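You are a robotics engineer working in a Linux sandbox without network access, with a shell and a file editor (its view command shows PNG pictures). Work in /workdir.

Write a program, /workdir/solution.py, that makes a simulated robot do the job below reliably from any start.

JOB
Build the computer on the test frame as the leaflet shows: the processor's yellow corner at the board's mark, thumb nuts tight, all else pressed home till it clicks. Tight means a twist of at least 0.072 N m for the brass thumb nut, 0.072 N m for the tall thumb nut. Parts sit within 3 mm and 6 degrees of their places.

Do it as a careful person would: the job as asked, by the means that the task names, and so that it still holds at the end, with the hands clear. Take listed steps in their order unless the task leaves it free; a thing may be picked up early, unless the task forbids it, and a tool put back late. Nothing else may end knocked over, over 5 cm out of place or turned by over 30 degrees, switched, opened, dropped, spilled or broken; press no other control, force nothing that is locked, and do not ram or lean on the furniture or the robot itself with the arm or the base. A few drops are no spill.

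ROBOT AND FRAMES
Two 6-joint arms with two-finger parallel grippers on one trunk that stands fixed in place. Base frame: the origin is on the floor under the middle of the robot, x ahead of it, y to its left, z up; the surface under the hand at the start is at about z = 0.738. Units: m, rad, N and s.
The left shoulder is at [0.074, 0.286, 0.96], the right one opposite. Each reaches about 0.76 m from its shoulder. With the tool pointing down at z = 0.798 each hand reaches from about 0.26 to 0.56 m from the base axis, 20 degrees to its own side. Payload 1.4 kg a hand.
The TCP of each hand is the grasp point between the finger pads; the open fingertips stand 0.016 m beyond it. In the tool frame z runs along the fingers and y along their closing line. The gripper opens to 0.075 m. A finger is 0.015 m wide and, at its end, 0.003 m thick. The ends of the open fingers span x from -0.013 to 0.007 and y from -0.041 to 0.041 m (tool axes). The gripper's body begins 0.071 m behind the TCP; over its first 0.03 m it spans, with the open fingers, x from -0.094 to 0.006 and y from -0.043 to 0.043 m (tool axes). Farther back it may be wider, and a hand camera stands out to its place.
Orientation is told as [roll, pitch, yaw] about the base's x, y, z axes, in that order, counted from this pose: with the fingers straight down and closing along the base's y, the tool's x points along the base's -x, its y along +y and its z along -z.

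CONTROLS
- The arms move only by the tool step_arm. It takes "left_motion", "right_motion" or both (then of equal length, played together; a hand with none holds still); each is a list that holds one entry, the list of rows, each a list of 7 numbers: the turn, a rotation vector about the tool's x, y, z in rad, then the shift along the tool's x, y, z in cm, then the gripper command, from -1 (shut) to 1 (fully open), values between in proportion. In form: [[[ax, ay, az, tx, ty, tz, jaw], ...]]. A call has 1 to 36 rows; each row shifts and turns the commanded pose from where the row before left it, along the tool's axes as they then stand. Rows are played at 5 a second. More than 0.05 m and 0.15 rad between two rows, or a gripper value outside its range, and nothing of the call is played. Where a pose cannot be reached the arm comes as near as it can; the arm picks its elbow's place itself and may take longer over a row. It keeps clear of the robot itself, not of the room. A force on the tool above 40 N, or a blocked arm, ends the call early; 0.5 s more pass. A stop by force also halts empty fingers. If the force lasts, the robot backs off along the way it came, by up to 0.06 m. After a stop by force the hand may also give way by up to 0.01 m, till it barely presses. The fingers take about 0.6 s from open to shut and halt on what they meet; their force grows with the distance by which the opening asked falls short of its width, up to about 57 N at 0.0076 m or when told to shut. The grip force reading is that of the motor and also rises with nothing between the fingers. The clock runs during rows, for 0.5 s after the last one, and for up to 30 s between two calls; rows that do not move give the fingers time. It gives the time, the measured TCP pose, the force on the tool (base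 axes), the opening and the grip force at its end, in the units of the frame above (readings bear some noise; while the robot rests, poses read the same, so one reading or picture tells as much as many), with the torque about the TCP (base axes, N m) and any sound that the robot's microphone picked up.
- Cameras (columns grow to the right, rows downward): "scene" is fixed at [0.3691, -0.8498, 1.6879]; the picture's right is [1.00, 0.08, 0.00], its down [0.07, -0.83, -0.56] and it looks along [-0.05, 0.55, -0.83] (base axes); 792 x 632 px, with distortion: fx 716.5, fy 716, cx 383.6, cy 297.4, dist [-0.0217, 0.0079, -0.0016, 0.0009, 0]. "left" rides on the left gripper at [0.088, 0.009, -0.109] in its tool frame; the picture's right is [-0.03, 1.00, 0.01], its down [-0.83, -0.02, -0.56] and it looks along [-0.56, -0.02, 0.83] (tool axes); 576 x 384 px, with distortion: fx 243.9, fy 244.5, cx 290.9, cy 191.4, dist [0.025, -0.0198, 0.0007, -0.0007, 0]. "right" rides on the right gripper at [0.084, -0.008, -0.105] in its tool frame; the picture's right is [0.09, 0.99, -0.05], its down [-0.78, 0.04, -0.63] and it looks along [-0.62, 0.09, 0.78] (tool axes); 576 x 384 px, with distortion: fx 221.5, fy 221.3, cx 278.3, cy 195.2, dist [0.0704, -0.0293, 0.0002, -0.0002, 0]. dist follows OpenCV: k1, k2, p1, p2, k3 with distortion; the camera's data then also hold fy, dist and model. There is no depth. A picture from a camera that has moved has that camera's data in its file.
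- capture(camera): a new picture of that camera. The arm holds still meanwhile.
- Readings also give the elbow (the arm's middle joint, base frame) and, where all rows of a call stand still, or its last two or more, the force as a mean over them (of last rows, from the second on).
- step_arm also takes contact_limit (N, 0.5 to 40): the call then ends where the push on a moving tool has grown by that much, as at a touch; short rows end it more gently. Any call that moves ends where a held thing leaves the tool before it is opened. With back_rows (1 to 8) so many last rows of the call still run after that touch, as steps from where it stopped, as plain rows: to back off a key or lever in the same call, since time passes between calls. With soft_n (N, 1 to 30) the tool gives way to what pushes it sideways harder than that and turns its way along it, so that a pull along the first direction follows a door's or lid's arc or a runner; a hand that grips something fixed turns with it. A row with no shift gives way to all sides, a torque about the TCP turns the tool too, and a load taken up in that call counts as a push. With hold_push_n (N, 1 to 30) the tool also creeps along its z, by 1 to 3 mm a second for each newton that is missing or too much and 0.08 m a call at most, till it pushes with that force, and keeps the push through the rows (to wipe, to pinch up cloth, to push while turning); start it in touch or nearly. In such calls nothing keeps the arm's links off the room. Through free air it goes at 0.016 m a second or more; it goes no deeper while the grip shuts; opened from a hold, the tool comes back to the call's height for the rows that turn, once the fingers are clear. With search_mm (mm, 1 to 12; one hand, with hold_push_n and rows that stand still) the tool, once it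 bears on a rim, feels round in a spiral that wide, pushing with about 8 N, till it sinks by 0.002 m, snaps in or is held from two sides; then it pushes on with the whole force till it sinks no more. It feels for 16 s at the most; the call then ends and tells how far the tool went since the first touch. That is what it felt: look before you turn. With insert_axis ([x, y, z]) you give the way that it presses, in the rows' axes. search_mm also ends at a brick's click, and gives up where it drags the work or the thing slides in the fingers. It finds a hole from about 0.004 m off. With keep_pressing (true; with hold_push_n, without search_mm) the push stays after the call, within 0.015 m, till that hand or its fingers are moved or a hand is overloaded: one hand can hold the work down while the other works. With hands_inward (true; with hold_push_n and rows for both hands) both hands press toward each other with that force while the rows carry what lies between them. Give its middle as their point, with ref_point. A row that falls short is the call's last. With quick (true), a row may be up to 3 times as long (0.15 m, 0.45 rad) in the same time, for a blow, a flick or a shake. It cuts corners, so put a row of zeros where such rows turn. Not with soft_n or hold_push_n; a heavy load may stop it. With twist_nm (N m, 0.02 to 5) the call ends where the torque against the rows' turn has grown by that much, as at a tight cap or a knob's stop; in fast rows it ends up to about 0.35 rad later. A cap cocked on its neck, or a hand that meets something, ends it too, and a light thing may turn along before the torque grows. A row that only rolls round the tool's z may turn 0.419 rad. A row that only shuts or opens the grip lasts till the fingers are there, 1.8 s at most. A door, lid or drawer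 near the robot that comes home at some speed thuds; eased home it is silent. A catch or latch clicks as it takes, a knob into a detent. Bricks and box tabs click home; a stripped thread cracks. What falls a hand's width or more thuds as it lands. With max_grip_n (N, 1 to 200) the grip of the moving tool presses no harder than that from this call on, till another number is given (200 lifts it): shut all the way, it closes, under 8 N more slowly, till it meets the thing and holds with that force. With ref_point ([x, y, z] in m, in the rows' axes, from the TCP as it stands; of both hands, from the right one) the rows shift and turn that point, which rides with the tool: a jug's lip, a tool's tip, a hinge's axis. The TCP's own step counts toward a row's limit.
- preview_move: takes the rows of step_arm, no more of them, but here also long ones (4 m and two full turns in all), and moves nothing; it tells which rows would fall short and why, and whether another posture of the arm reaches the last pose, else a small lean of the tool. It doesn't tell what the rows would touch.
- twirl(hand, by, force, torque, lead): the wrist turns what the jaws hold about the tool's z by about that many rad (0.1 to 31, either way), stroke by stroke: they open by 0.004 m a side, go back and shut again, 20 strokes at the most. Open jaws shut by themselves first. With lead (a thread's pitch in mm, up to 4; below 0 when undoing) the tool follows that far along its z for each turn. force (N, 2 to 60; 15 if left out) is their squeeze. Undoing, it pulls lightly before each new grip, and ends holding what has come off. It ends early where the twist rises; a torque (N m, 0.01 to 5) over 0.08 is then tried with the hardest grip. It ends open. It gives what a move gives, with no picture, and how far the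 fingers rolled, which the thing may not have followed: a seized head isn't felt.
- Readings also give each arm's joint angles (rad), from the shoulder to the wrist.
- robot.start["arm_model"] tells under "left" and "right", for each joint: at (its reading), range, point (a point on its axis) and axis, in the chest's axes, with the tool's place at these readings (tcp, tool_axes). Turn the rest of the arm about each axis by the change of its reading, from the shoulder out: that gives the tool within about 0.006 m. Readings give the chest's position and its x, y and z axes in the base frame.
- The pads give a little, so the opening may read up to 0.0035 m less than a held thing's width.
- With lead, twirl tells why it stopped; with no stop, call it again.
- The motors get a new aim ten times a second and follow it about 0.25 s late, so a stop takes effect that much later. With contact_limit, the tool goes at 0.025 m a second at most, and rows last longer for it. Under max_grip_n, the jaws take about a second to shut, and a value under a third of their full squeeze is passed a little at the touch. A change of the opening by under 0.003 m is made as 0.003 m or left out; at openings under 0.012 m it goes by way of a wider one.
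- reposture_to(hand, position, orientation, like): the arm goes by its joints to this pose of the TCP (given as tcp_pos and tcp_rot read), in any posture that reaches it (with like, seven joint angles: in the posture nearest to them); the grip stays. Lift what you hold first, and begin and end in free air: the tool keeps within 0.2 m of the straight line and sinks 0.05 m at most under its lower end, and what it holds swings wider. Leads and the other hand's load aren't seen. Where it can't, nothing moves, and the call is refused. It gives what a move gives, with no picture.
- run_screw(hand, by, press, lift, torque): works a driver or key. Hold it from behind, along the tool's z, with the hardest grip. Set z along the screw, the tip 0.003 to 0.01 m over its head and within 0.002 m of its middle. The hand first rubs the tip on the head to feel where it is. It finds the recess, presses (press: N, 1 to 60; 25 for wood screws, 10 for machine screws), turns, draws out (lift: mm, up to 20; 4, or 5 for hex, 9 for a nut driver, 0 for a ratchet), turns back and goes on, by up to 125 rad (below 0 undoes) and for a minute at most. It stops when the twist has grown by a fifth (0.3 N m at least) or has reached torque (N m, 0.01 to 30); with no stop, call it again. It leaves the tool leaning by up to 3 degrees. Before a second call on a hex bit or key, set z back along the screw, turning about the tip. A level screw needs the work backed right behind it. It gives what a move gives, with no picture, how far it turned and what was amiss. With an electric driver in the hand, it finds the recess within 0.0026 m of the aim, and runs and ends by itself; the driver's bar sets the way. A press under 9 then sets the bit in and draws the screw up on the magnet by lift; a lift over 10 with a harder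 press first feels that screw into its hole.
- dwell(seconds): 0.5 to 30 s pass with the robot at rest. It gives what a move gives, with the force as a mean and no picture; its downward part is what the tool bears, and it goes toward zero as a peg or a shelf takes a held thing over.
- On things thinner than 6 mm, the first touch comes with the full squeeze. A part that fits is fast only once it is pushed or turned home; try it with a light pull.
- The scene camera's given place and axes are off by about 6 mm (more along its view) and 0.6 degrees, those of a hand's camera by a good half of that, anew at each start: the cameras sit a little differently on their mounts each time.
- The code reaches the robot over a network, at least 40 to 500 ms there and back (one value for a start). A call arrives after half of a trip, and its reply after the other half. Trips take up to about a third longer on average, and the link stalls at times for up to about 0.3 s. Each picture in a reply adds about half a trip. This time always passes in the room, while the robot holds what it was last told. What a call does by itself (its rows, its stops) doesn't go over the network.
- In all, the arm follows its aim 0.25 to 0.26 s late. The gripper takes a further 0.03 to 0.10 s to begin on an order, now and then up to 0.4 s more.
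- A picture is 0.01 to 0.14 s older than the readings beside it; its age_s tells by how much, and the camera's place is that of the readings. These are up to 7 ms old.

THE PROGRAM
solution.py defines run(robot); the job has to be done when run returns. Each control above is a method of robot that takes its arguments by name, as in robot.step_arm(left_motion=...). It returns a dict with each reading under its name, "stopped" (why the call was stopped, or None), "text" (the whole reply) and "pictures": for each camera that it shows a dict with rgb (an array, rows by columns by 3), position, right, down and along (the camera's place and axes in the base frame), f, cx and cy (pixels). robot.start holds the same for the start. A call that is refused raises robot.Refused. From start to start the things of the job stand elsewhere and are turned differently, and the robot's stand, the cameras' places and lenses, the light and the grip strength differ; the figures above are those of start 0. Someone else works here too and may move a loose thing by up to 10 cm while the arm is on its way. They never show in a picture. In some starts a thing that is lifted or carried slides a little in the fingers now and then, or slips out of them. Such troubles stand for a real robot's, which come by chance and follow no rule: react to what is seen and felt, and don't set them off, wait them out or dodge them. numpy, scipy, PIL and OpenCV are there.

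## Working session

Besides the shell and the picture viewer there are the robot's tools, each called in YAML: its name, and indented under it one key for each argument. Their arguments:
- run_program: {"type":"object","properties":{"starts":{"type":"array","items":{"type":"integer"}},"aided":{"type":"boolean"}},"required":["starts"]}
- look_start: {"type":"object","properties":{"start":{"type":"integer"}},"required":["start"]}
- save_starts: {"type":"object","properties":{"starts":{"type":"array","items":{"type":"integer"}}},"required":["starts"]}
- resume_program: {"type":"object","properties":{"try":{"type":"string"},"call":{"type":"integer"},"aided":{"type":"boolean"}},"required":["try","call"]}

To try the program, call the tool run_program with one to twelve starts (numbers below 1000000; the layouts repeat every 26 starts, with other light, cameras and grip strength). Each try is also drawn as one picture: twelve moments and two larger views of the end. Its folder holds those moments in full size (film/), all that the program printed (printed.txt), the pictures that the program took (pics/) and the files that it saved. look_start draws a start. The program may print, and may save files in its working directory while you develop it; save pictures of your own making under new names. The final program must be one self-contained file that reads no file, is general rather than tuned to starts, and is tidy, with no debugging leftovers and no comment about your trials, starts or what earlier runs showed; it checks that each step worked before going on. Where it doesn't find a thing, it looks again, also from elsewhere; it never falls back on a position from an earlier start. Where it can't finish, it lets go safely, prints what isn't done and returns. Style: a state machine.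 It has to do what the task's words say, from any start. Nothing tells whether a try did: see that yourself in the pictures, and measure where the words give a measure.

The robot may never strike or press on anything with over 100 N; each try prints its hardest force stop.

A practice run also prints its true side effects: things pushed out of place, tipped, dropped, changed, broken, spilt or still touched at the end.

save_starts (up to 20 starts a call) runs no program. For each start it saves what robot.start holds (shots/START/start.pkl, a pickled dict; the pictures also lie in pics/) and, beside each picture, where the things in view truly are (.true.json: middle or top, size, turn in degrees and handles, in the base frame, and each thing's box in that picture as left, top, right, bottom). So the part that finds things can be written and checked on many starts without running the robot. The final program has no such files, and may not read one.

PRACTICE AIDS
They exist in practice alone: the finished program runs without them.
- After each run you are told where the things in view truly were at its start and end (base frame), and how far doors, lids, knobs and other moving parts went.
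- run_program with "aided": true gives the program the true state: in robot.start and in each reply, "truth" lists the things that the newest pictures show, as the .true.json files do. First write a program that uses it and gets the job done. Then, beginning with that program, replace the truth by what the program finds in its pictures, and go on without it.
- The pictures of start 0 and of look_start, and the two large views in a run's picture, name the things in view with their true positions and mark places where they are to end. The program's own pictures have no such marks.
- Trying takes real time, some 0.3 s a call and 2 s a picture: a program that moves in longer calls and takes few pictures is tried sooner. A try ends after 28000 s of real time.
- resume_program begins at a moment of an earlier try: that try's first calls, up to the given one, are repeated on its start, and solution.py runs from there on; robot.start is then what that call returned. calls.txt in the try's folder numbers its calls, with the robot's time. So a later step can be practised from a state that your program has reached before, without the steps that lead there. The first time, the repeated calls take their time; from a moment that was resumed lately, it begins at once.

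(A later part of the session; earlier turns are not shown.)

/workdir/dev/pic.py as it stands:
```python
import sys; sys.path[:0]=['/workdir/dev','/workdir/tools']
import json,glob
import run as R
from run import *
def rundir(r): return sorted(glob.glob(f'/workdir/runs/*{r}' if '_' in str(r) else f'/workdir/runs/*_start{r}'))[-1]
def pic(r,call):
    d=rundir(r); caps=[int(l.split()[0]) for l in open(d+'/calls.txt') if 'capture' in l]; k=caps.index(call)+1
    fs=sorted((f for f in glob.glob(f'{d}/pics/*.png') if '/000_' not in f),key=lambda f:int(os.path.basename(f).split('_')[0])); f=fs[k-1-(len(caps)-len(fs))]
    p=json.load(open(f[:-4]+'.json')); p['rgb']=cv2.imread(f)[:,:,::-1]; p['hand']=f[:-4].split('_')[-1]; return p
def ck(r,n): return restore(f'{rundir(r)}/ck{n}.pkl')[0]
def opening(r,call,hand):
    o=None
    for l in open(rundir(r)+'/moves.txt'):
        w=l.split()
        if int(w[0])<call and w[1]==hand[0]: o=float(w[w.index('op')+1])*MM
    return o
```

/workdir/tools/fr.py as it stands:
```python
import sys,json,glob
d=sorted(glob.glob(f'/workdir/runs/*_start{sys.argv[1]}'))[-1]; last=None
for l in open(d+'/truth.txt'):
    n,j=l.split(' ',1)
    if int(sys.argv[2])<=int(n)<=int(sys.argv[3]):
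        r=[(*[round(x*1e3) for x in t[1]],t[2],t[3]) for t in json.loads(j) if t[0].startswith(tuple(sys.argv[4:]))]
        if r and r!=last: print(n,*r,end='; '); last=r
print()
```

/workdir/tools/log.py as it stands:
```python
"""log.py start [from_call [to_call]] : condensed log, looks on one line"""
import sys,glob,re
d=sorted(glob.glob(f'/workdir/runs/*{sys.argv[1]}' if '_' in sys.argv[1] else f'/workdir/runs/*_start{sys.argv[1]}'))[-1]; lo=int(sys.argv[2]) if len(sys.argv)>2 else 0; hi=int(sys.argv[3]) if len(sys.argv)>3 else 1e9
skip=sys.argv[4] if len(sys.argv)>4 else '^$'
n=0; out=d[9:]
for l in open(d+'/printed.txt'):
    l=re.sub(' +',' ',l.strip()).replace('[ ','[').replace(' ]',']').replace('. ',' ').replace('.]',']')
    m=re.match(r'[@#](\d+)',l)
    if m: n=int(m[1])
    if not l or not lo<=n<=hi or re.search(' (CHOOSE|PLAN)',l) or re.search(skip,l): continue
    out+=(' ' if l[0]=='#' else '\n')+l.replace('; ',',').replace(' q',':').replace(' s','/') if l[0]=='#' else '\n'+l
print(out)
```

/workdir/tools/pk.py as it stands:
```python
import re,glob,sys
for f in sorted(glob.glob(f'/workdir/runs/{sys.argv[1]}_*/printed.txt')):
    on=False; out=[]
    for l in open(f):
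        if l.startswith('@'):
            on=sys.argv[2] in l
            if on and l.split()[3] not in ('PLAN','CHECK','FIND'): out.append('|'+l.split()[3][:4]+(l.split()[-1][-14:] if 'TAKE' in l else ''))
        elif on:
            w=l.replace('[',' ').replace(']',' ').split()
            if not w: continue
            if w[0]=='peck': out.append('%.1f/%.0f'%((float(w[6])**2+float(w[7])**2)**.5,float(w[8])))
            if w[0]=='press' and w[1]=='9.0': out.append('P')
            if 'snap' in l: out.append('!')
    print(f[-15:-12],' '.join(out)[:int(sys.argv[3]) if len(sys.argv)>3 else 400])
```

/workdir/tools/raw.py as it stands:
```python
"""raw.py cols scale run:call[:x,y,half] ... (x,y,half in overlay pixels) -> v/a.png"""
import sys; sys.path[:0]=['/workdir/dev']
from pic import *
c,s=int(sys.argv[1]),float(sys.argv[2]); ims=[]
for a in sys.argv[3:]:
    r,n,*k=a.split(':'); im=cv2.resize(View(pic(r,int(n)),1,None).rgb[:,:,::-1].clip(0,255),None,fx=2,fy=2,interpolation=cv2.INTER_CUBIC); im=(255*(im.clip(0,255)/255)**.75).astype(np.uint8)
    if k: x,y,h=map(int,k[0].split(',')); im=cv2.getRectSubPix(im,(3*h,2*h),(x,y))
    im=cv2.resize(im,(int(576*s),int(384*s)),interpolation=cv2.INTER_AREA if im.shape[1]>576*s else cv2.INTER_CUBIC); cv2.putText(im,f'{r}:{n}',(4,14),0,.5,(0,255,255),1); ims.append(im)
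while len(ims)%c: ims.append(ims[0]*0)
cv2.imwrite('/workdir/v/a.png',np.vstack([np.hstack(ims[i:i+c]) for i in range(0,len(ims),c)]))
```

View /workdir/v/a.png

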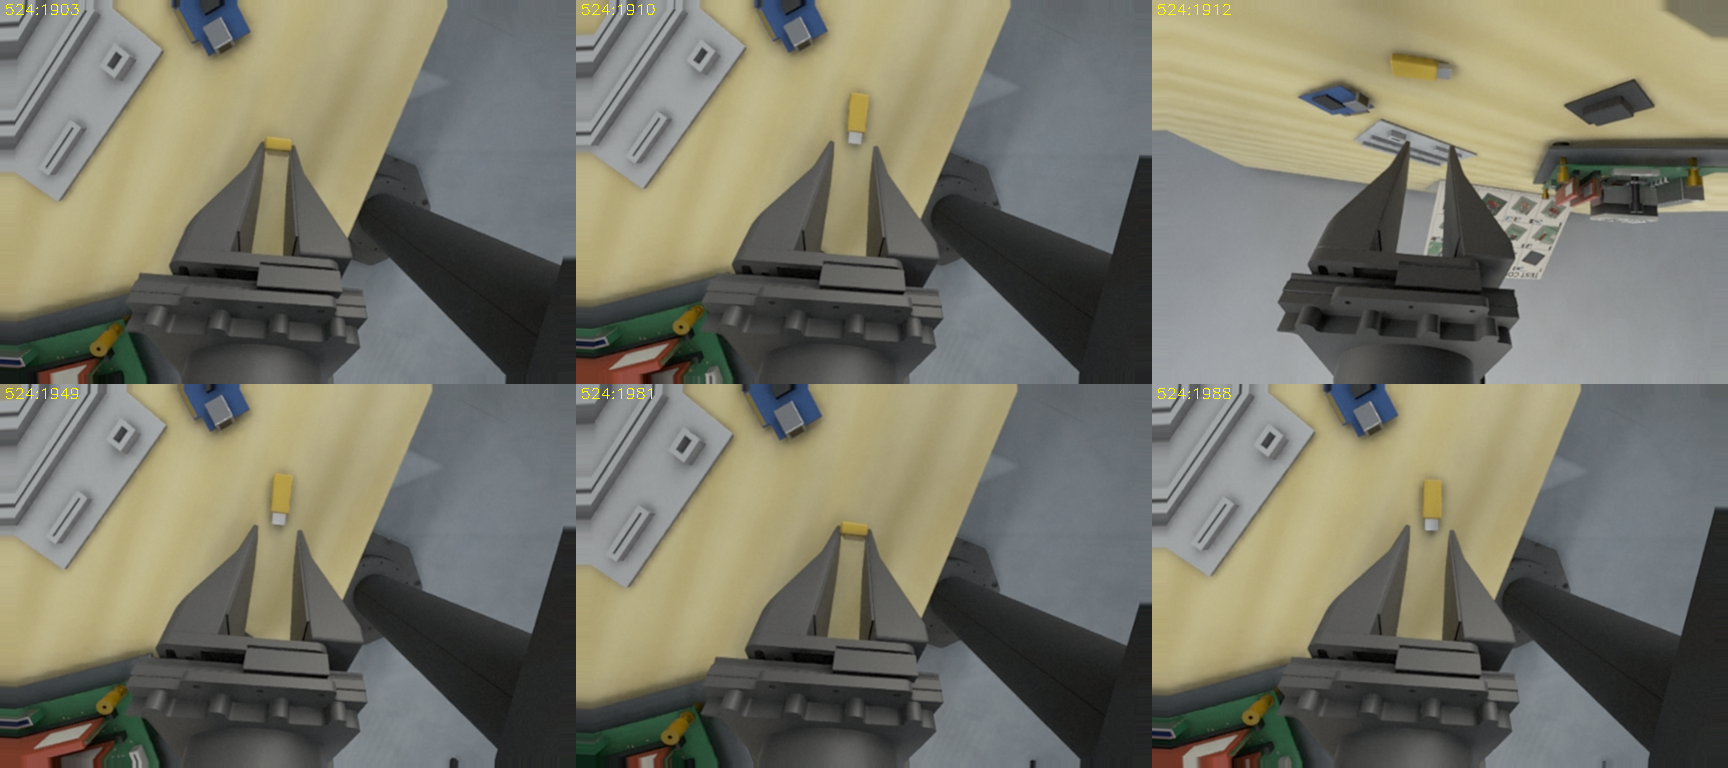

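```bash
cd /workdir && for d in runs/06[0-9]_* runs/07*; do f=$d/printed.txt; n=$(grep -c "SET_DOWN boot" $f); m=$(grep -c "boot stick did not stay\|boot stick is not where" $f); h=$(grep -c "HAND_OVER boot" $f); if [ $n -gt 0 ]; then echo -n "${d#runs/} $n/$m/$h: "; grep "TAKE boot" $f | sed 's/.*boot stick //; s/ #.*//' | tr '\n' ';' | cut -c1-170; echo; fi; done
```

```text
060_start339 1/0/0: 3.5 R40[0,0,33]_L0[0,0,33]=;0.0 L0[0,0,33]=;

060_start347 1/0/0: 3.3 R10[0,0,33]_L30[0,0,33]=;0.7 L30[0,0,33]=;

061_start334 1/1/0: 3.1 R30[0,0,33]_L0[0,0,33]=;5.6 R60[0,0,37]=;

061_start366 1/0/0: 2.5 R0[0,0,33]_L0[0,0,33]=;0.0 L0[0,0,33]=;

061_start367 1/1/1: 3.1 R20[0,0,33]_L20[0,0,33]=;6.7 R130[0,0,14]=L30[0,0,33]=;

061_start368 1/0/0: 3.6 R20[0,0,33]_R30[0,0,33]=;0.8 R30[0,0,33]=;

061_start369 1/0/0: 2.5 R0[0,0,33]_R0[0,0,33]=;0.1 R0[0,0,33]=;

061_start370 2/1/1: 2.8 R0[0,0,33]_R20[0,0,33]=;8.5 R-90[0,0,14]=L30[0,0,33]_R20[0,0,33]=;0.4 R20[0,0,33]=;

061_start375 1/0/0: 3.1 R0[0,0,33]_L20[0,0,33]=;0.6 L20[0,0,33]=;

061_start384 1/0/0: 3.8 R40[0,0,33]_L20[0,0,33]=;0.3 L20[0,0,33]=;

061_start387 1/0/0: 2.9 R10[0,0,33]_L20[0,0,33]=;0.3 L20[0,0,33]=;

065_start364 1/0/0: 3.1 R20[0,0,33]_R20[0,0,33]=;0.3 R20[0,0,33]=;

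065_start391 1/0/0: 3.8 R40[0,0,33]_L20[0,0,33]=;3.8 R40[0,0,33]_L20[0,0,33]=;0.4 L10[0,0,33]=;

065_start397 1/0/0: 3.6 R30[0,0,33]_L20[0,0,33]=;0.4 L20[0,0,33]=;

065_start398 1/0/0: 5.5 R-40[0,0,37]_L20[0,0,33]=;0.3 L20[0,0,33]=;

065_start400 1/0/0: 3.5 L40[0,0,33]_L10[0,0,33]=;0.1 L10[0,0,33]=;

065_start402 1/3/0: 5.8 R-40[0,0,37]_R20[0,0,33]=;0.3 R20[0,0,33]=;0.3 R20[0,0,33]=;0.3 R20[0,0,33]=;0.7 R30[0,0,33]=;

065_start403 1/1/0: 2.8 R20[0,0,33]_L0[0,0,33]=;2.8 R20[0,0,33]_L0[0,0,33]=;2.8 R20[0,0,33]_L0[0,0,33]=;0.0 L0[0,0,33]=;

065_start406 1/0/0: 2.8 R20[0,0,33]_L0[0,0,33]=;0.1 L10[0,0,33]=;

065_start407 1/0/0: 3.2 R0[0,0,33]_R30[0,0,33]=;0.7 R30[0,0,33]=;

066_start417 2/1/1: 3.8 R40[0,0,33]_L20[0,0,33]=;3.8 R40[0,0,33]_L20[0,0,33]=;6.8 R130[0,0,14]=L30[0,0,33]=;4.9 L-40[0,0,37]_L0[0,0,33]=;0.3 L20[0,0,33]=;

066_start421 1/0/0: 2.5 R0[0,0,33]_R0[0,0,33]=;0.0 R0[0,0,33]=;5.6 R60[0,0,37]=;

066_start422 2/0/1: 2.8 R0[0,0,33]_R20[0,0,33]=;0.3 R20[0,0,33]=;8.4 R-90[0,0,14]=L30[0,0,33]_R20[0,0,33]=;0.3 R20[0,0,33]=;

066_start427 1/0/0: 3.1 R0[0,0,33]_L20[0,0,33]=;0.7 L20[0,0,33]=;3.7 L-40[0,0,37]=;

067_start389 1/2/1: 3.7 R20[0,0,33]_L30[0,0,33]=;7.2 R130[0,0,14]=L30[0,0,33]=;10.4 R-40[0,0,37]_L20[0,0,33]=~21;7.1 R-80[0,0,14]=L30[0,0,33]=;5.2 R-40[0,0,37]_L20[0,0,33]=;0.5 L20[0,0,33]=;

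067_start416 1/0/0: 3.1 R20[0,0,33]_R20[0,0,33]=;0.3 R20[0,0,33]=;

067_start418 1/1/1: 2.5 R0[0,0,33]_L0[0,0,33]=;5.5 R-90[0,0,14]=L20[0,0,33]=;

067_start419 1/0/0: 3.1 R20[0,0,33]_L20[0,0,33]=;0.4 L20[0,0,33]=;

067_start423 1/1/1: 5.1 R-40[0,0,37]_L20[0,0,33]=;0.4 L20[0,0,33]=;5.8 R-90[0,0,14]=L20[0,0,33]=;

067_start426 1/0/0: 3.6 L40[0,0,33]_L10[0,0,33]=;0.1 L10[0,0,33]=;

067_start428 2/1/1: 4.1 R40[0,0,33]_R20[0,0,33]=;5.1 R-40[0,0,37]_R20[0,0,33]=;0.4 R20[0,0,33]=;0.5 R20[0,0,33]=;0.3 R20[0,0,33]=;6.7 R-90[0,0,14]=L30[0,0,33]=;

067_start429 1/0/0: 2.8 R20[0,0,33]_L0[0,0,33]=;0.0 L0[0,0,33]=;

067_start432 1/0/0: 2.8 R20[0,0,33]_L0[0,0,33]=;0.1 L10[0,0,33]=;

067_start433 1/0/0: 3.2 R0[0,0,33]_R30[0,0,33]=;0.7 R30[0,0,33]=;

067_start438 4/3/2: 3.1 R30[0,0,33]_L0[0,0,33]=;0.1 L10[0,0,33]=;5.1 L-40[0,0,37]_L10[0,0,33]=;0.1 L10[0,0,33]=;7.5 L-40[0,0,37]_L0[0,0,33]=~7;0.2 L0[0,0,33]=;8.2 L-90[0,0,14]=R0[0,0,33]_L0[

069_start444 1/0/0: 2.5 R0[0,0,33]_L0[0,0,33]=;0.0 L0[0,0,33]=;

069_start445 1/0/0: 3.1 R20[0,0,33]_L20[0,0,33]=;0.4 L20[0,0,33]=;

069_start451 1/0/0: 3.3 R10[0,0,33]_L30[0,0,33]=;0.7 L30[0,0,33]=;

069_start454 1/0/0: 4.1 R40[0,0,33]_R20[0,0,33]=;0.3 R20[0,0,33]=;

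069_start456 1/0/0: 2.5 R0[0,0,33]_L0[0,0,33]=;0.1 L0[0,0,33]=;

069_start460 1/0/0: 3.0 R20[0,0,33]_L0[0,0,33]=;0.0 L0[0,0,33]=;

069_start461 1/0/1: 2.6 R0[0,0,33]_L-10[0,0,33]=;0.3 L20[0,0,33]=;6.7 R-90[0,0,14]=L20[0,0,33]=;

069_start464 1/0/0: 3.1 R30[0,0,33]_L0[0,0,33]=;0.1 L10[0,0,33]=;

069_start467 1/0/0: 5.9 R-40[0,0,37]_L20[0,0,33]=;0.3 L20[0,0,33]=;

070_start477 1/0/0: 3.3 R10[0,0,33]_L30[0,0,33]=;

070_start482 1/0/0: 2.5 R0[0,0,33]_L0[0,0,33]=;0.1 L0[0,0,33]=;

070_start486 1/0/0: 3.1 R20[0,0,33]_L0[0,0,33]=;0.0 L0[0,0,33]=;

070_start488 1/1/1: 3.6 R40[0,0,33]_L10[0,0,33]=;6.0 R-90[0,0,14]=L20[0,0,33]=;

070_start490 1/0/0: 3.1 R30[0,0,33]_L0[0,0,33]=;0.1 L10[0,0,33]=;

070_start494 1/0/0: 3.1 R20[0,0,33]_L20[0,0,33]=;0.3 L10[0,0,33]=;

070_start496 1/0/0: 2.5 R0[0,0,33]_L0[0,0,33]=;0.0 L0[0,0,33]=;

070_start498 1/0/0: 4.0 R20[0,0,33]_R40[0,0,33]=;1.5 R40[0,0,33]=;

070_start501 1/1/1: 3.6 R30[0,0,33]_L20[0,0,33]=;0.4 L20[0,0,33]=;5.9 L-40[0,0,37]_L20[0,0,33]=;5.8 L-40[0,0,37]_L20[0,0,33]=;6.8 R130[0,0,14]=L30[0,0,33]=;

072_start522 1/0/0: 2.5 R0[0,0,33]_L0[0,0,33]=;0.0 L0[0,0,33]=;

072_start524 8/7/0: 4.0 R20[0,0,33]_R40[0,0,33]=;6.3 R-40[0,0,37]_R40[0,0,33]=;1.5 R40[0,0,33]=;6.5 R-40[0,0,37]_R40[0,0,33]=;1.5 R40[0,0,33]=;7.8 R-40[0,0,37]_R30[0,0,33]=;3.0 R30[0,0,33]=;

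072_start527 1/0/0: 3.8 R40[0,0,33]_L20[0,0,33]=;0.4 L20[0,0,33]=;

072_start529 1/0/0: 3.8 R10[0,0,33]_L40[0,0,33]=;1.4 L40[0,0,33]=;

072_start532 1/0/0: 4.2 R40[0,0,33]_R20[0,0,33]=;0.3 R20[0,0,33]=;

072_start533 1/1/1: 2.7 R20[0,0,33]_L0[0,0,33]=;6.0 R-70[0,0,14]=L20[0,0,33]=;

072_start534 1/0/0: 2.5 R0[0,0,33]_L0[0,0,33]=;0.1 L-10[0,0,33]=;

072_start538 1/0/0: 3.1 R30[0,0,33]_L0[0,0,33]=;0.0 L0[0,0,33]=;

072_start539 1/0/0: 2.6 R0[0,0,33]_L10[0,0,33]=;0.1 L10[0,0,33]=;

072_start540 1/1/0: 3.5 R40[0,0,33]_L0[0,0,33]=;3.6 L-50[0,0,37]=;

072_start542 1/1/1: 3.1 R30[0,0,33]_L0[0,0,33]=;5.9 R-90[0,0,14]=L20[0,0,33]=;

072_start545 1/0/0: 3.4 L30[0,0,33]_L0[0,0,33]=;0.2 L10[0,0,33]=;
```

```bash
cd /workdir && python tools/log.py 545 1620 1940 | cut -c1-330
```

```text
runs/072_start545 #1620 r mainb:68/0,test:63/3,boot:66/2 #1621 l mainb:70/2,test:80/5,boot:71/2
peck 0.0 0.0 [-2 -3 -3.1 -0.1 -0.6 8.9]
press 9.0 [0.5 -0.1 0.1] [5.6, -0.7, 10.0]
press 15.0 [0.6 -0.2 -1.4] [1.4, 0.0, 15.5]
press 20.0 [0.6 -0.3 -2.7] [0.8, -0.8, 19.5]
!! 1629 ['heard: snap']
press 24.0 [-1.2 -0.2 -8.1] [0.7, 0.9, 24.5]
@1635 t2744 real3618 CHECK boot stick
drag [-49.8 4] 38.0 7.5 40.0 208.2
@1635 t2744 real3634 DRAG network card #1638 l/lott:75/15,mainb -,netwo:73/4
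down [1.1 -1.5 -1.4] [-3.5, 1.6, 4.8]
drawn [-46.8 4.9 -1] [7.5, -2.1, 0.7]
@1645 t2779 real3653 FIND network card
found [603 111 754] up [1 0.1 0] w0.73 c2496
@1649 t2788 real3662 TAKE network card 11.2 L120[4,26,22]_R-70[4,26,22]=L-10[0,-4,34]= #1651 l/lott:78/5,mainb -,netwo:72/1 #1653 l netwo:70/1 #1655 l netwo:70/0 #1658 l netwo:69/1 #1660 l netwo:72/1
held [-0.2 0.1 -0] c2496
@1660 t2803 real3673 SET_DOWN network card #1662 l/lott -,netwo:63/1 #1670 l netwo:63/4
@1670 t2816 real3686 TAKE network card 4.6 R-70[4,26,22]=L-10[0,-4,34]= #1673 r/lott:67/4,netwo:73/8 #1675 r netwo:72/0 #1677 r netwo:73/1 #1680 r netwo:73/1 #1682 r netwo:72/1
held [-0.4 0.5 -0.3] c2496
@1682 t2838 real3700 HAND_OVER network card #1684 r netwo:77/2 #1687 l netwo:47/18 #1689 l netwo NO:40/22 #1691 l netwo NO:34/9 #1693 l netwo:42/9 #1698 l netwo:46/12 #1699 r netwo:74/48
@1699 t2861 real3723 INSERT network card #1703 l mainb:70/2,test:84/12,netwo:60/22 #1705 l mainb:68/2,test:82/12,netwo:62/7 #1709 l mainb:65/3,test:81/10,netwo:63/3
peck 0.0 0.0 [-21.7 -11.6 -2.7 3.8 -2 -1.7] #1714 l mainb:66/2,test:80/10,netwo:62/6
peck -0.0 0.0 [-11.8 -2.6 -5 -0.9 0 2.8]
press 9.0 [0.1 -0.4 -0.3] [-4.7, 2.0, 12.4]
press 15.0 [0.4 0 0] [-1.1, 0.9, 17.2]
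press 20.0 [0.8 0.3 -0.2] [-0.7, -0.1, 20.7]
press 24.0 [0.7 0.8 -0.2] [-1.2, -0.2, 24.5]
press 27.0 [-0.6 1.5 -1.3] [-0.6, 0.3, 27.8]
press 30.0 [-1.9 1.7 -5.1] [0.9, 0.3, 30.8] #1727 l mainb:62/12,test:80/7,netwo:61/4
@1730 t2898 real3803 CHECK network card #1731 l mainb:62/8,test:80/7,netwo:59/78
sits [31.6 236 -120.8 -1.3 1.9 -3.8] #1733 l mainb:55/1,test:72/16,netwo:69/42
sits [43.9 273.6 -67.7 0.6 2.8 5.5] #1735 l mainb:67/2,test:83/1,netwo:63/2
sits [47.9 288.1 -54 0.7 3.2 5.3]
check: the network card does not sit on its seat
@1735 t2908 real3811 RECOVER network card #1739 l mainb:56/1
@1739 t2913 real3814 SEARCH network card
guess 0.39 0.34 0.23 0.00 0.00 -0.03 [472.1 287.3]
guess 0.80 0.80 0.00 0.00 0.00 0.00 [471.2 287.2]
found [471 288 802] up [-0.3 0 1] w0.70 c3273
@1753 t2949 real3858 TAKE network card 3.5 L-10[0,-5,36]= #1755 l mainb:64/10,netwo:60/7 #1757 l netwo:62/7 #1759 l netwo:64/13 #1766 l netwo:65/4 #1768 l netwo:63/2
held [0.8 -0.4 1.2] c3273
@1768 t2981 real3881 INSERT network card #1770 l mainb:70/2,test:81/14,netwo:62/1 #1772 l mainb:65/6,test:81/5,netwo:63/2 #1775 l mainb:64/2,test:82/1,netwo:59/2
peck 0.0 0.0 [-2.9 -0.5 0.6 -1 0.2 2.9]
press 9.0 [0.1 0.5 0.1] [-0.6, -1.5, 12.1]
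press 15.0 [0.4 0.7 0.2] [1.8, -1.0, 17.2]
press 20.0 [0.3 1.1 0.1] [-2.0, 0.5, 20.2]
press 24.0 [-0.4 1.5 -0.4] [-0.7, -0.7, 23.7]
press 27.0 [-1 1 -1.5] [-1.7, 1.3, 27.0]
press 30.0 [-2.2 1.9 -4.9] [-0.6, 0.3, 29.9]
press 33.0 [-2.1 2 -5] [0.2, -0.7, 34.6] #1788 l mainb:64/12,test:82/3,netwo:58/2
@1791 t3003 real3928 CHECK network card #1792 l mainb:65/6,test:81/2,netwo:51/58
sits [-73.6 8.7 -36.2 -0.3 -4.9 -1.7] #1794 l mainb:68/2,test:66/4,netwo NO:28/788
sits [-73.5 8.6 -36.3 -0.3 -4.9 -1.7] #1796 l mainb:68/6,test:80/7,netwo:49/18
sits [-75.4 -66.3 -85 1.2 -4.9 -2.6]
check: the network card does not sit on its seat
@1796 t3013 real3937 RECOVER network card #1801 l mainb:55/1
@1801 t3020 real3941 SEARCH network card
guess 1.63 1.61 1.61 1.59 1.32 1.32 [386.3 309.8]
found [387 310 753] up [-1 0.1 0] w1.01 c3946
@1809 t3034 real3971 TAKE network card 10.1 L-90[-4,26,22]_R120[-4,26,22]=L-10[0,-4,34]= #1811 l mainb:63/2,netwo:78/2 #1813 l netwo:76/5 #1815 l netwo:74/2 #1819 l netwo:75/1 #1821 l netwo:77/1
held [-0 -0.3 -0.3] c3946
@1821 t3065 real3988 SET_DOWN network card #1823 l/lott:81/6,mainb -,netwo:77/1 #1830 l netwo:78/3
@1830 t3079 real3999 TAKE network card 4.9 R120[-4,26,22]=L-10[0,-4,34]= #1834 r/lott:75/1,mainb:70/3,netwo:75/10 #1837 r netwo:78/3 #1839 r netwo:77/1 #1843 r netwo:73/2 #1845 r netwo:71/0
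held [-0.5 -0.8 -0.3] c3946
@1845 t3101 real4014 HAND_OVER network card #1847 r netwo:70/1 #1849 l netwo:70/4 #1851 l netwo:70/3 #1853 l netwo:66/4 #1855 l netwo:66/3 #1862 l netwo:66/3 #1863 r netwo:75/12
@1863 t3119 real4034 INSERT network card #1866 l mainb:68/5,test:83/2,netwo:59/44 #1868 l mainb:66/1,test:81/1,netwo:63/12 #1871 l mainb:65/2,test:76/1,netwo:60/4
peck 0.0 0.0 [6.4 7.6 -2.7 -1.1 0.1 3.2]
press 9.0 [0.3 0.1 0] [0.3, 0.2, 12.0]
press 15.0 [0.4 0.7 0] [-1.8, -0.1, 17.5]
press 20.0 [0.8 0.8 0.3] [1.5, -0.2, 20.6]
press 24.0 [0.9 0.7 0.3] [-1.1, 0.2, 24.8]
press 27.0 [0.7 1.1 0.2] [-1.4, 1.5, 26.5]
press 30.0 [-1.9 1.5 -4.8] [-1.3, 0.9, 30.7]
press 33.0 [-2 1.5 -4.9] [-1.6, 0.9, 33.1] #1883 l mainb:60/7,test:78/2,netwo:57/4
@1886 t3150 real4105 CHECK network card #1887 l mainb:67/9,test:79/2,netwo:44/30
sits [18 42.4 -51.3 -0.5 2.1 -3.9]
@1887 t3150 real4107 PRESS network card
presser L -10.0 7.7 0.2 #1889 l mainb:70/5,netwo:41/97 #1891 l mainb:70/3,netwo NO:36/102 #1893 l mainb:65/3,netwo NO:33/564
press: the jaws stopped at 0.0 mm on the network card
@1897 t3161 real4118 RECOVER network card #1902 l mainb:69/10
@1902 t3167 real4122 CHECK network card #1903 l mainb:69/8,test:76/4,netwo:48/72
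sits [27.4 40.6 -66.5 -0.7 2 -5.8]
@1903 t3167 real4123 PRESS network card
presser L 0.0 7.7 0.4 #1905 l mainb:69/4,netwo:44/277 #1907 l mainb:69/5,netwo NO:30/118 #1909 l mainb:68/5,netwo NO:35/236
press: the jaws stopped at 0.0 mm on the network card
@1912 t3177 real4132 RECOVER network card #1917 l mainb:69/8
@1917 t3183 real4136 CHECK network card #1918 l mainb:69/7,test:79/5,netwo:42/137
sits [22.4 38.1 -67.1 -0.7 1.7 -5.8]
check: the network card does not click
@1918 t3183 real4137 TAKE network card 0.5 L0[0,-4,34]= #1920 l mainb:71/2,netwo:45/77 #1922 l mainb:69/3,netwo NO:27/61 #1927 l mainb:66/7,netwo NO:33/327
take: the jaws stopped at 0.0 mm on the network card
@1930 t3196 real4147 RECOVER network card #1935 l mainb:68/9
@1935 t3202 real4151 SEARCH network card
guess 1.44 1.43 1.42 1.41 1.13 1.13 [403.4 289.7]
found [404 290 753] up [1 0.1 -0] w0.94 c2858
```

```bash
cd /workdir && rm -f v/a.png; python tools/raw.py 4 1 545:1772:290,130,70 545:1775:290,130,70 545:1788:290,130,70 545:1792:290,130,70 545:1868:290,130,70 545:1871:290,130,70 545:1883:290,130,70 545:1887:290,130,70 ; python tools/fr.py 545 1700 1890 network mainb | cut -c1-200 | awk 'NR%1==0' | head -70; python tools/pk.py '072*' network 200
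```

```text
1703 (534, 273, 788, -10.0, 0) (469, 286, 819, -11.0, 0); 1705 (534, 273, 788, -10.0, 0) (467, 290, 809, -11.0, 5); 1709 (534, 273, 788, -10.0, 0) (471, 287, 798, -11.0, 4); 1714 (534, 273, 788, -10.0
522 |TAKE=L20[0,-5,36]= |HAND |INSE 0.4/2 P ! |TIDY
524 
527 |TAKE=L60[0,-4,34]= |HAND |INSE 0.4/8 0.6/8 0.7/8 P 5.5/8 1.5/2 P ! |TIDY
529 |TAKE30[0,-5,36]=~7 |HAND |INSE 0.9/5 P ! |TIDY |FINI
532 |TAKE=L30[0,-5,36]= |RECO |SEAR |TAKE=L30[0,-5,36]= |HAND |INSE 0.4/2 P ! |TIDY
533 |TAKE=L20[0,-5,36]= |HAND |INSE 0.4/3 P ! |TIDY |FINI
534 |TAKE=L30[0,-5,36]= |HAND |INSE 0.4/2 P ! |TIDY
538 |TAKE=L10[0,-5,36]= |HAND |INSE 0.2/2 P ! |TIDY
539 |TAKE=L20[0,-5,36]= |HAND |INSE 0.1/2 P ! |TIDY
540 |DRAG |TAKE=L30[0,-5,36]= |SET_ |TAKE=L20[0,-5,36]= |HAND |INSE 0.5/2 P ! |TIDY
542 |TAKE=L20[0,-5,36]= |HAND |INSE 0.0/2 P ! |TIDY
545 |DRAG |TAKEL-10[0,-4,34]= |SET_ |TAKEL-10[0,-4,34]= |HAND |INSE 4.3/-2 0.9/3 P |RECO |SEAR |TAKEL-10[0,-5,36]= |INSE 1.0/3 P |RECO |SEAR |TAKEL-10[0,-4,34]= |SET_ |TAKEL-10[0,-4,34]= |HAND |INSE 1.1/3
```

View /workdir/v/a.png

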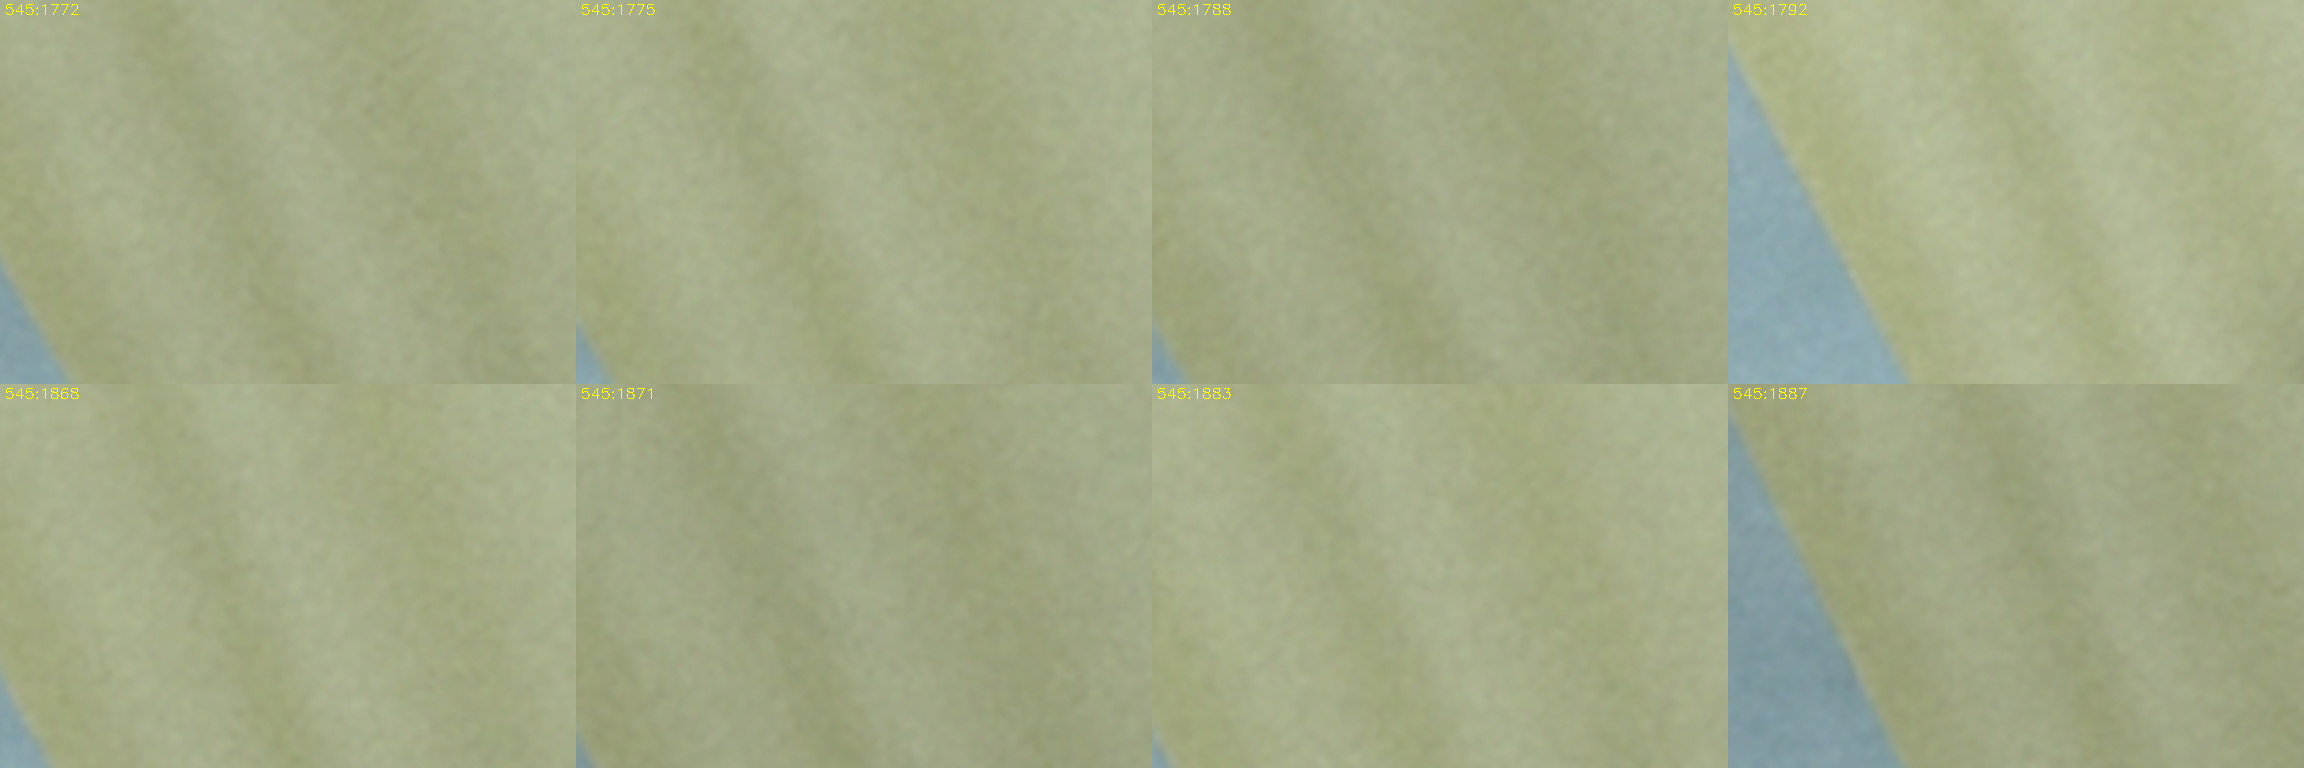

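```bash
cd /workdir && rm -f v/a.png; python tools/raw.py 3 1 545:1770 545:1775 545:1788 545:1792 545:1794 545:1735 ; python tools/fr.py 545 1700 1890 network mainb | tr ';' '\n' | head -70; sed -n '/def card_solids/,/^$/p' src/c_parts.py; sed -n '/def board_solids/,/^$/p' src/c_parts.py; grep -n "def slot" -A12 src/*.py
```

```text
1703 (534, 273, 788, -10.0, 0) (469, 286, 819, -11.0, 0)
 1705 (534, 273, 788, -10.0, 0) (467, 290, 809, -11.0, 5)
 1709 (534, 273, 788, -10.0, 0) (471, 287, 798, -11.0, 4)
 1714 (534, 273, 788, -10.0, 0) (467, 290, 803, -11.0, 5)
 1727 (534, 273, 788, -10.0, 0) (467, 289, 803, -12.0, 6)
 1731 (534, 273, 788, -10.0, 0) (473, 287, 801, -13.0, 17)
 1766 (534, 273, 788, -10.0, 0) (473, 287, 801, -12.0, 17)
 1768 (534, 273, 788, -10.0, 0) (475, 287, 832, -13.0, 17)
 1770 (534, 273, 788, -10.0, 0) (468, 291, 822, -10.0, 4)
 1772 (534, 273, 788, -10.0, 0) (468, 289, 811, -11.0, 4)
 1775 (534, 273, 788, -10.0, 0) (467, 289, 803, -11.0, 4)
 1788 (534, 273, 788, -10.0, 0) (467, 289, 803, -11.0, 5)
 1792 (534, 273, 788, -10.0, 0) (389, 309, 753, 45.0, 90)
 1794 (534, 273, 788, -10.0, 0) (389, 309, 753, 52.0, 90)
 1815 (534, 273, 788, -10.0, 0) (389, 309, 754, 39.0, 89)
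 1819 (534, 273, 788, -10.0, 0) (389, 310, 753, 53.0, 90)
 1821 (534, 273, 788, -10.0, 0) (388, 310, 783, 54.0, 90)
 1823 (534, 273, 788, -10.0, 0) (382, 121, 777, -90.0, 91)
 1830 (534, 273, 788, -10.0, 0) (383, 121, 753, -122.0, 90)
 1839 (534, 273, 788, -10.0, 0) (383, 121, 753, -120.0, 90)
 1843 (534, 273, 788, -10.0, 0) (382, 122, 754, -117.0, 90)
 1845 (534, 273, 788, -10.0, 0) (381, 122, 782, -118.0, 90)
 1847 (534, 273, 788, -10.0, 0) (372, -1, 898, 142.0, 50)
 1862 (534, 273, 788, -10.0, 0) (373, -1, 898, 142.0, 50)
 1866 (534, 273, 788, -10.0, 0) (466, 287, 817, -10.0, 1)
 1868 (534, 273, 788, -10.0, 0) (466, 288, 809, -10.0, 6)
 1871 (534, 273, 788, -10.0, 0) (467, 289, 803, -10.0, 6)
 1887 (534, 273, 788, -10.0, 0) (406, 290, 754, -76.0, 85)
 1889 (534, 273, 788, -10.0, 0) (406, 290, 753, -131.0, 90)
 
def card_solids():
    solids = [box(0.7, 34, (7.1, 46.2), "blue"), box(3.85, (-16, 6.4), (20.2, 42), "black"),
              box(5.9, (17.3, 34.9), (14.2, 30.1), "steel")]
    for start, end in ((-20, -10.2), (-7.8, 20)):
        solids += [box(0.7, (start, end), (0, 7.1), "blue"), box(0.72, (start + 1, end - 1), (0.6, 4.1), "gold")]
    return solids

def board_solids():
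    solids = [box(85, 85, (0, 1.6), "green"),
              box(44.8, (63.5, 85), (1.6, 31.2), "mirror"), box(44.8, (63.5, 85), film(31.2), "steel"),
              box(about(-5, 23.4), about(12, 23.4), (1.6, 4.5), "white"),
              box(about(-5, 17), about(12, 17), film(4.5), "gold"),
              prism([(-37, -20), (-28, -20), (-37, -11)], film(1.6), "yellow"),
              box(about(68.5, 2.8), about(16, 15), (1.6, 6.3), "white"),
              box(about(-73, 3.7), about(2, 23.2), (1.6, 8.4), "white"),
              box(about(-73, 1), about(2, 20.5), film(8.4), "black"),
              box(7.8, about(-78, 4), (1.6, 13.3), "mirror"), box(7.8, about(-78, 4), film(13.3), "steel"),
              box(6.3, about(-78, 2.5), film(13.3, 2), "mirror")]
    solids += [box(68.3, about(y, 3.8), (1.6, 8.3), "black") for y in (-36, -60)]
    solids += [rod(-4.3 + 10.55 * k, 52.1, 2.6, (1.6, 7.5), "steel", 8) for k in range(-3, 4)]
    for x, y in POSTS:
        solids += [rod(x, y, 4, (1.6, 12.5), "black"), rod(x, y, 1.5, (12.5, 24.5), "steel", 6)]
    for a, b in CORNERS:
        solids += [box((-5 + a * 13.1, -5 + a * 23.4), (12 + b * 20.6, 12 + b * 23.4), (4.5, 7.1), "white"),
                   box((-5 + a * 20.6, -5 + a * 23.4), (12 + b * 13.1, 12 + b * 20.6), (4.5, 7.1), "white")]
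    return solids

src/k_finding.py:123:def slot_in(tray, module):
src/k_finding.py-124-    """Each long slot of the stand takes just one module. One in the outer slot tells which way round the stand is."""
src/k_finding.py-125-    along, across = module.pose.T[:2, 3]
src/k_finding.py-126-    module.pose.T = shift((-along, 0, 0)) @ module.pose.T
src/k_finding.py-127-    module.evidence *= abs(along) < 0.006
src/k_finding.py-128-    if sum(rider.kind is MEMORY and abs(rider.pose.T[1, 3] - across) < 0.015 for rider in tray.riders()) > 1:
src/k_finding.py-129-        module.lose()
src/k_finding.py-130-    elif abs(across) > 0.031:
src/k_finding.py-131-        tray.relabel(tray.lookalikes[int(across < 0)])
src/k_finding.py-132-        tray.evidence[1] = -300
src/k_finding.py-133-
src/k_finding.py-134-
src/k_finding.py-135-def lodge(world, tray):
--
src/l_handling.py:184:    def slot_height():
src/l_handling.py-185-        view, eye = world.look(arm), arm.camera().T
src/l_handling.py-186-        fit = max((search(view, holder.shape, inverse(eye) @ T, holder.freedom() + spread(0.7, 1.5), world.bodies(view, [holder]))
src/l_handling.py-187-                   for T in (holder.T, thing.T @ inverse(slot))), key=lambda fit: fit.quality)
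src/l_handling.py-188-        trace('loose', fit.quality * 100, (eye @ fit.pose @ slot - start)[2, 3] * 1e3, (thing.T - start)[2, 3] * 1e3)  #DBG
src/l_handling.py-189-        return (eye @ fit.pose @ slot if fit.quality > 0.4 else start)[2, 3]
src/l_handling.py-190-
src/l_handling.py-191-    def stays():
src/l_handling.py-192-        return slot_height() - at_rest < 0.6 * (thing.T - start)[2, 3] - 0.5 * MM
src/l_handling.py-193-
src/l_handling.py-194-    arm, start, steps = thing.parent, thing.T, np.arange(1, 25)
src/l_handling.py-195-    slot = inverse(holder.T) @ start
src/l_handling.py-196-    at_rest = slot_height()
```

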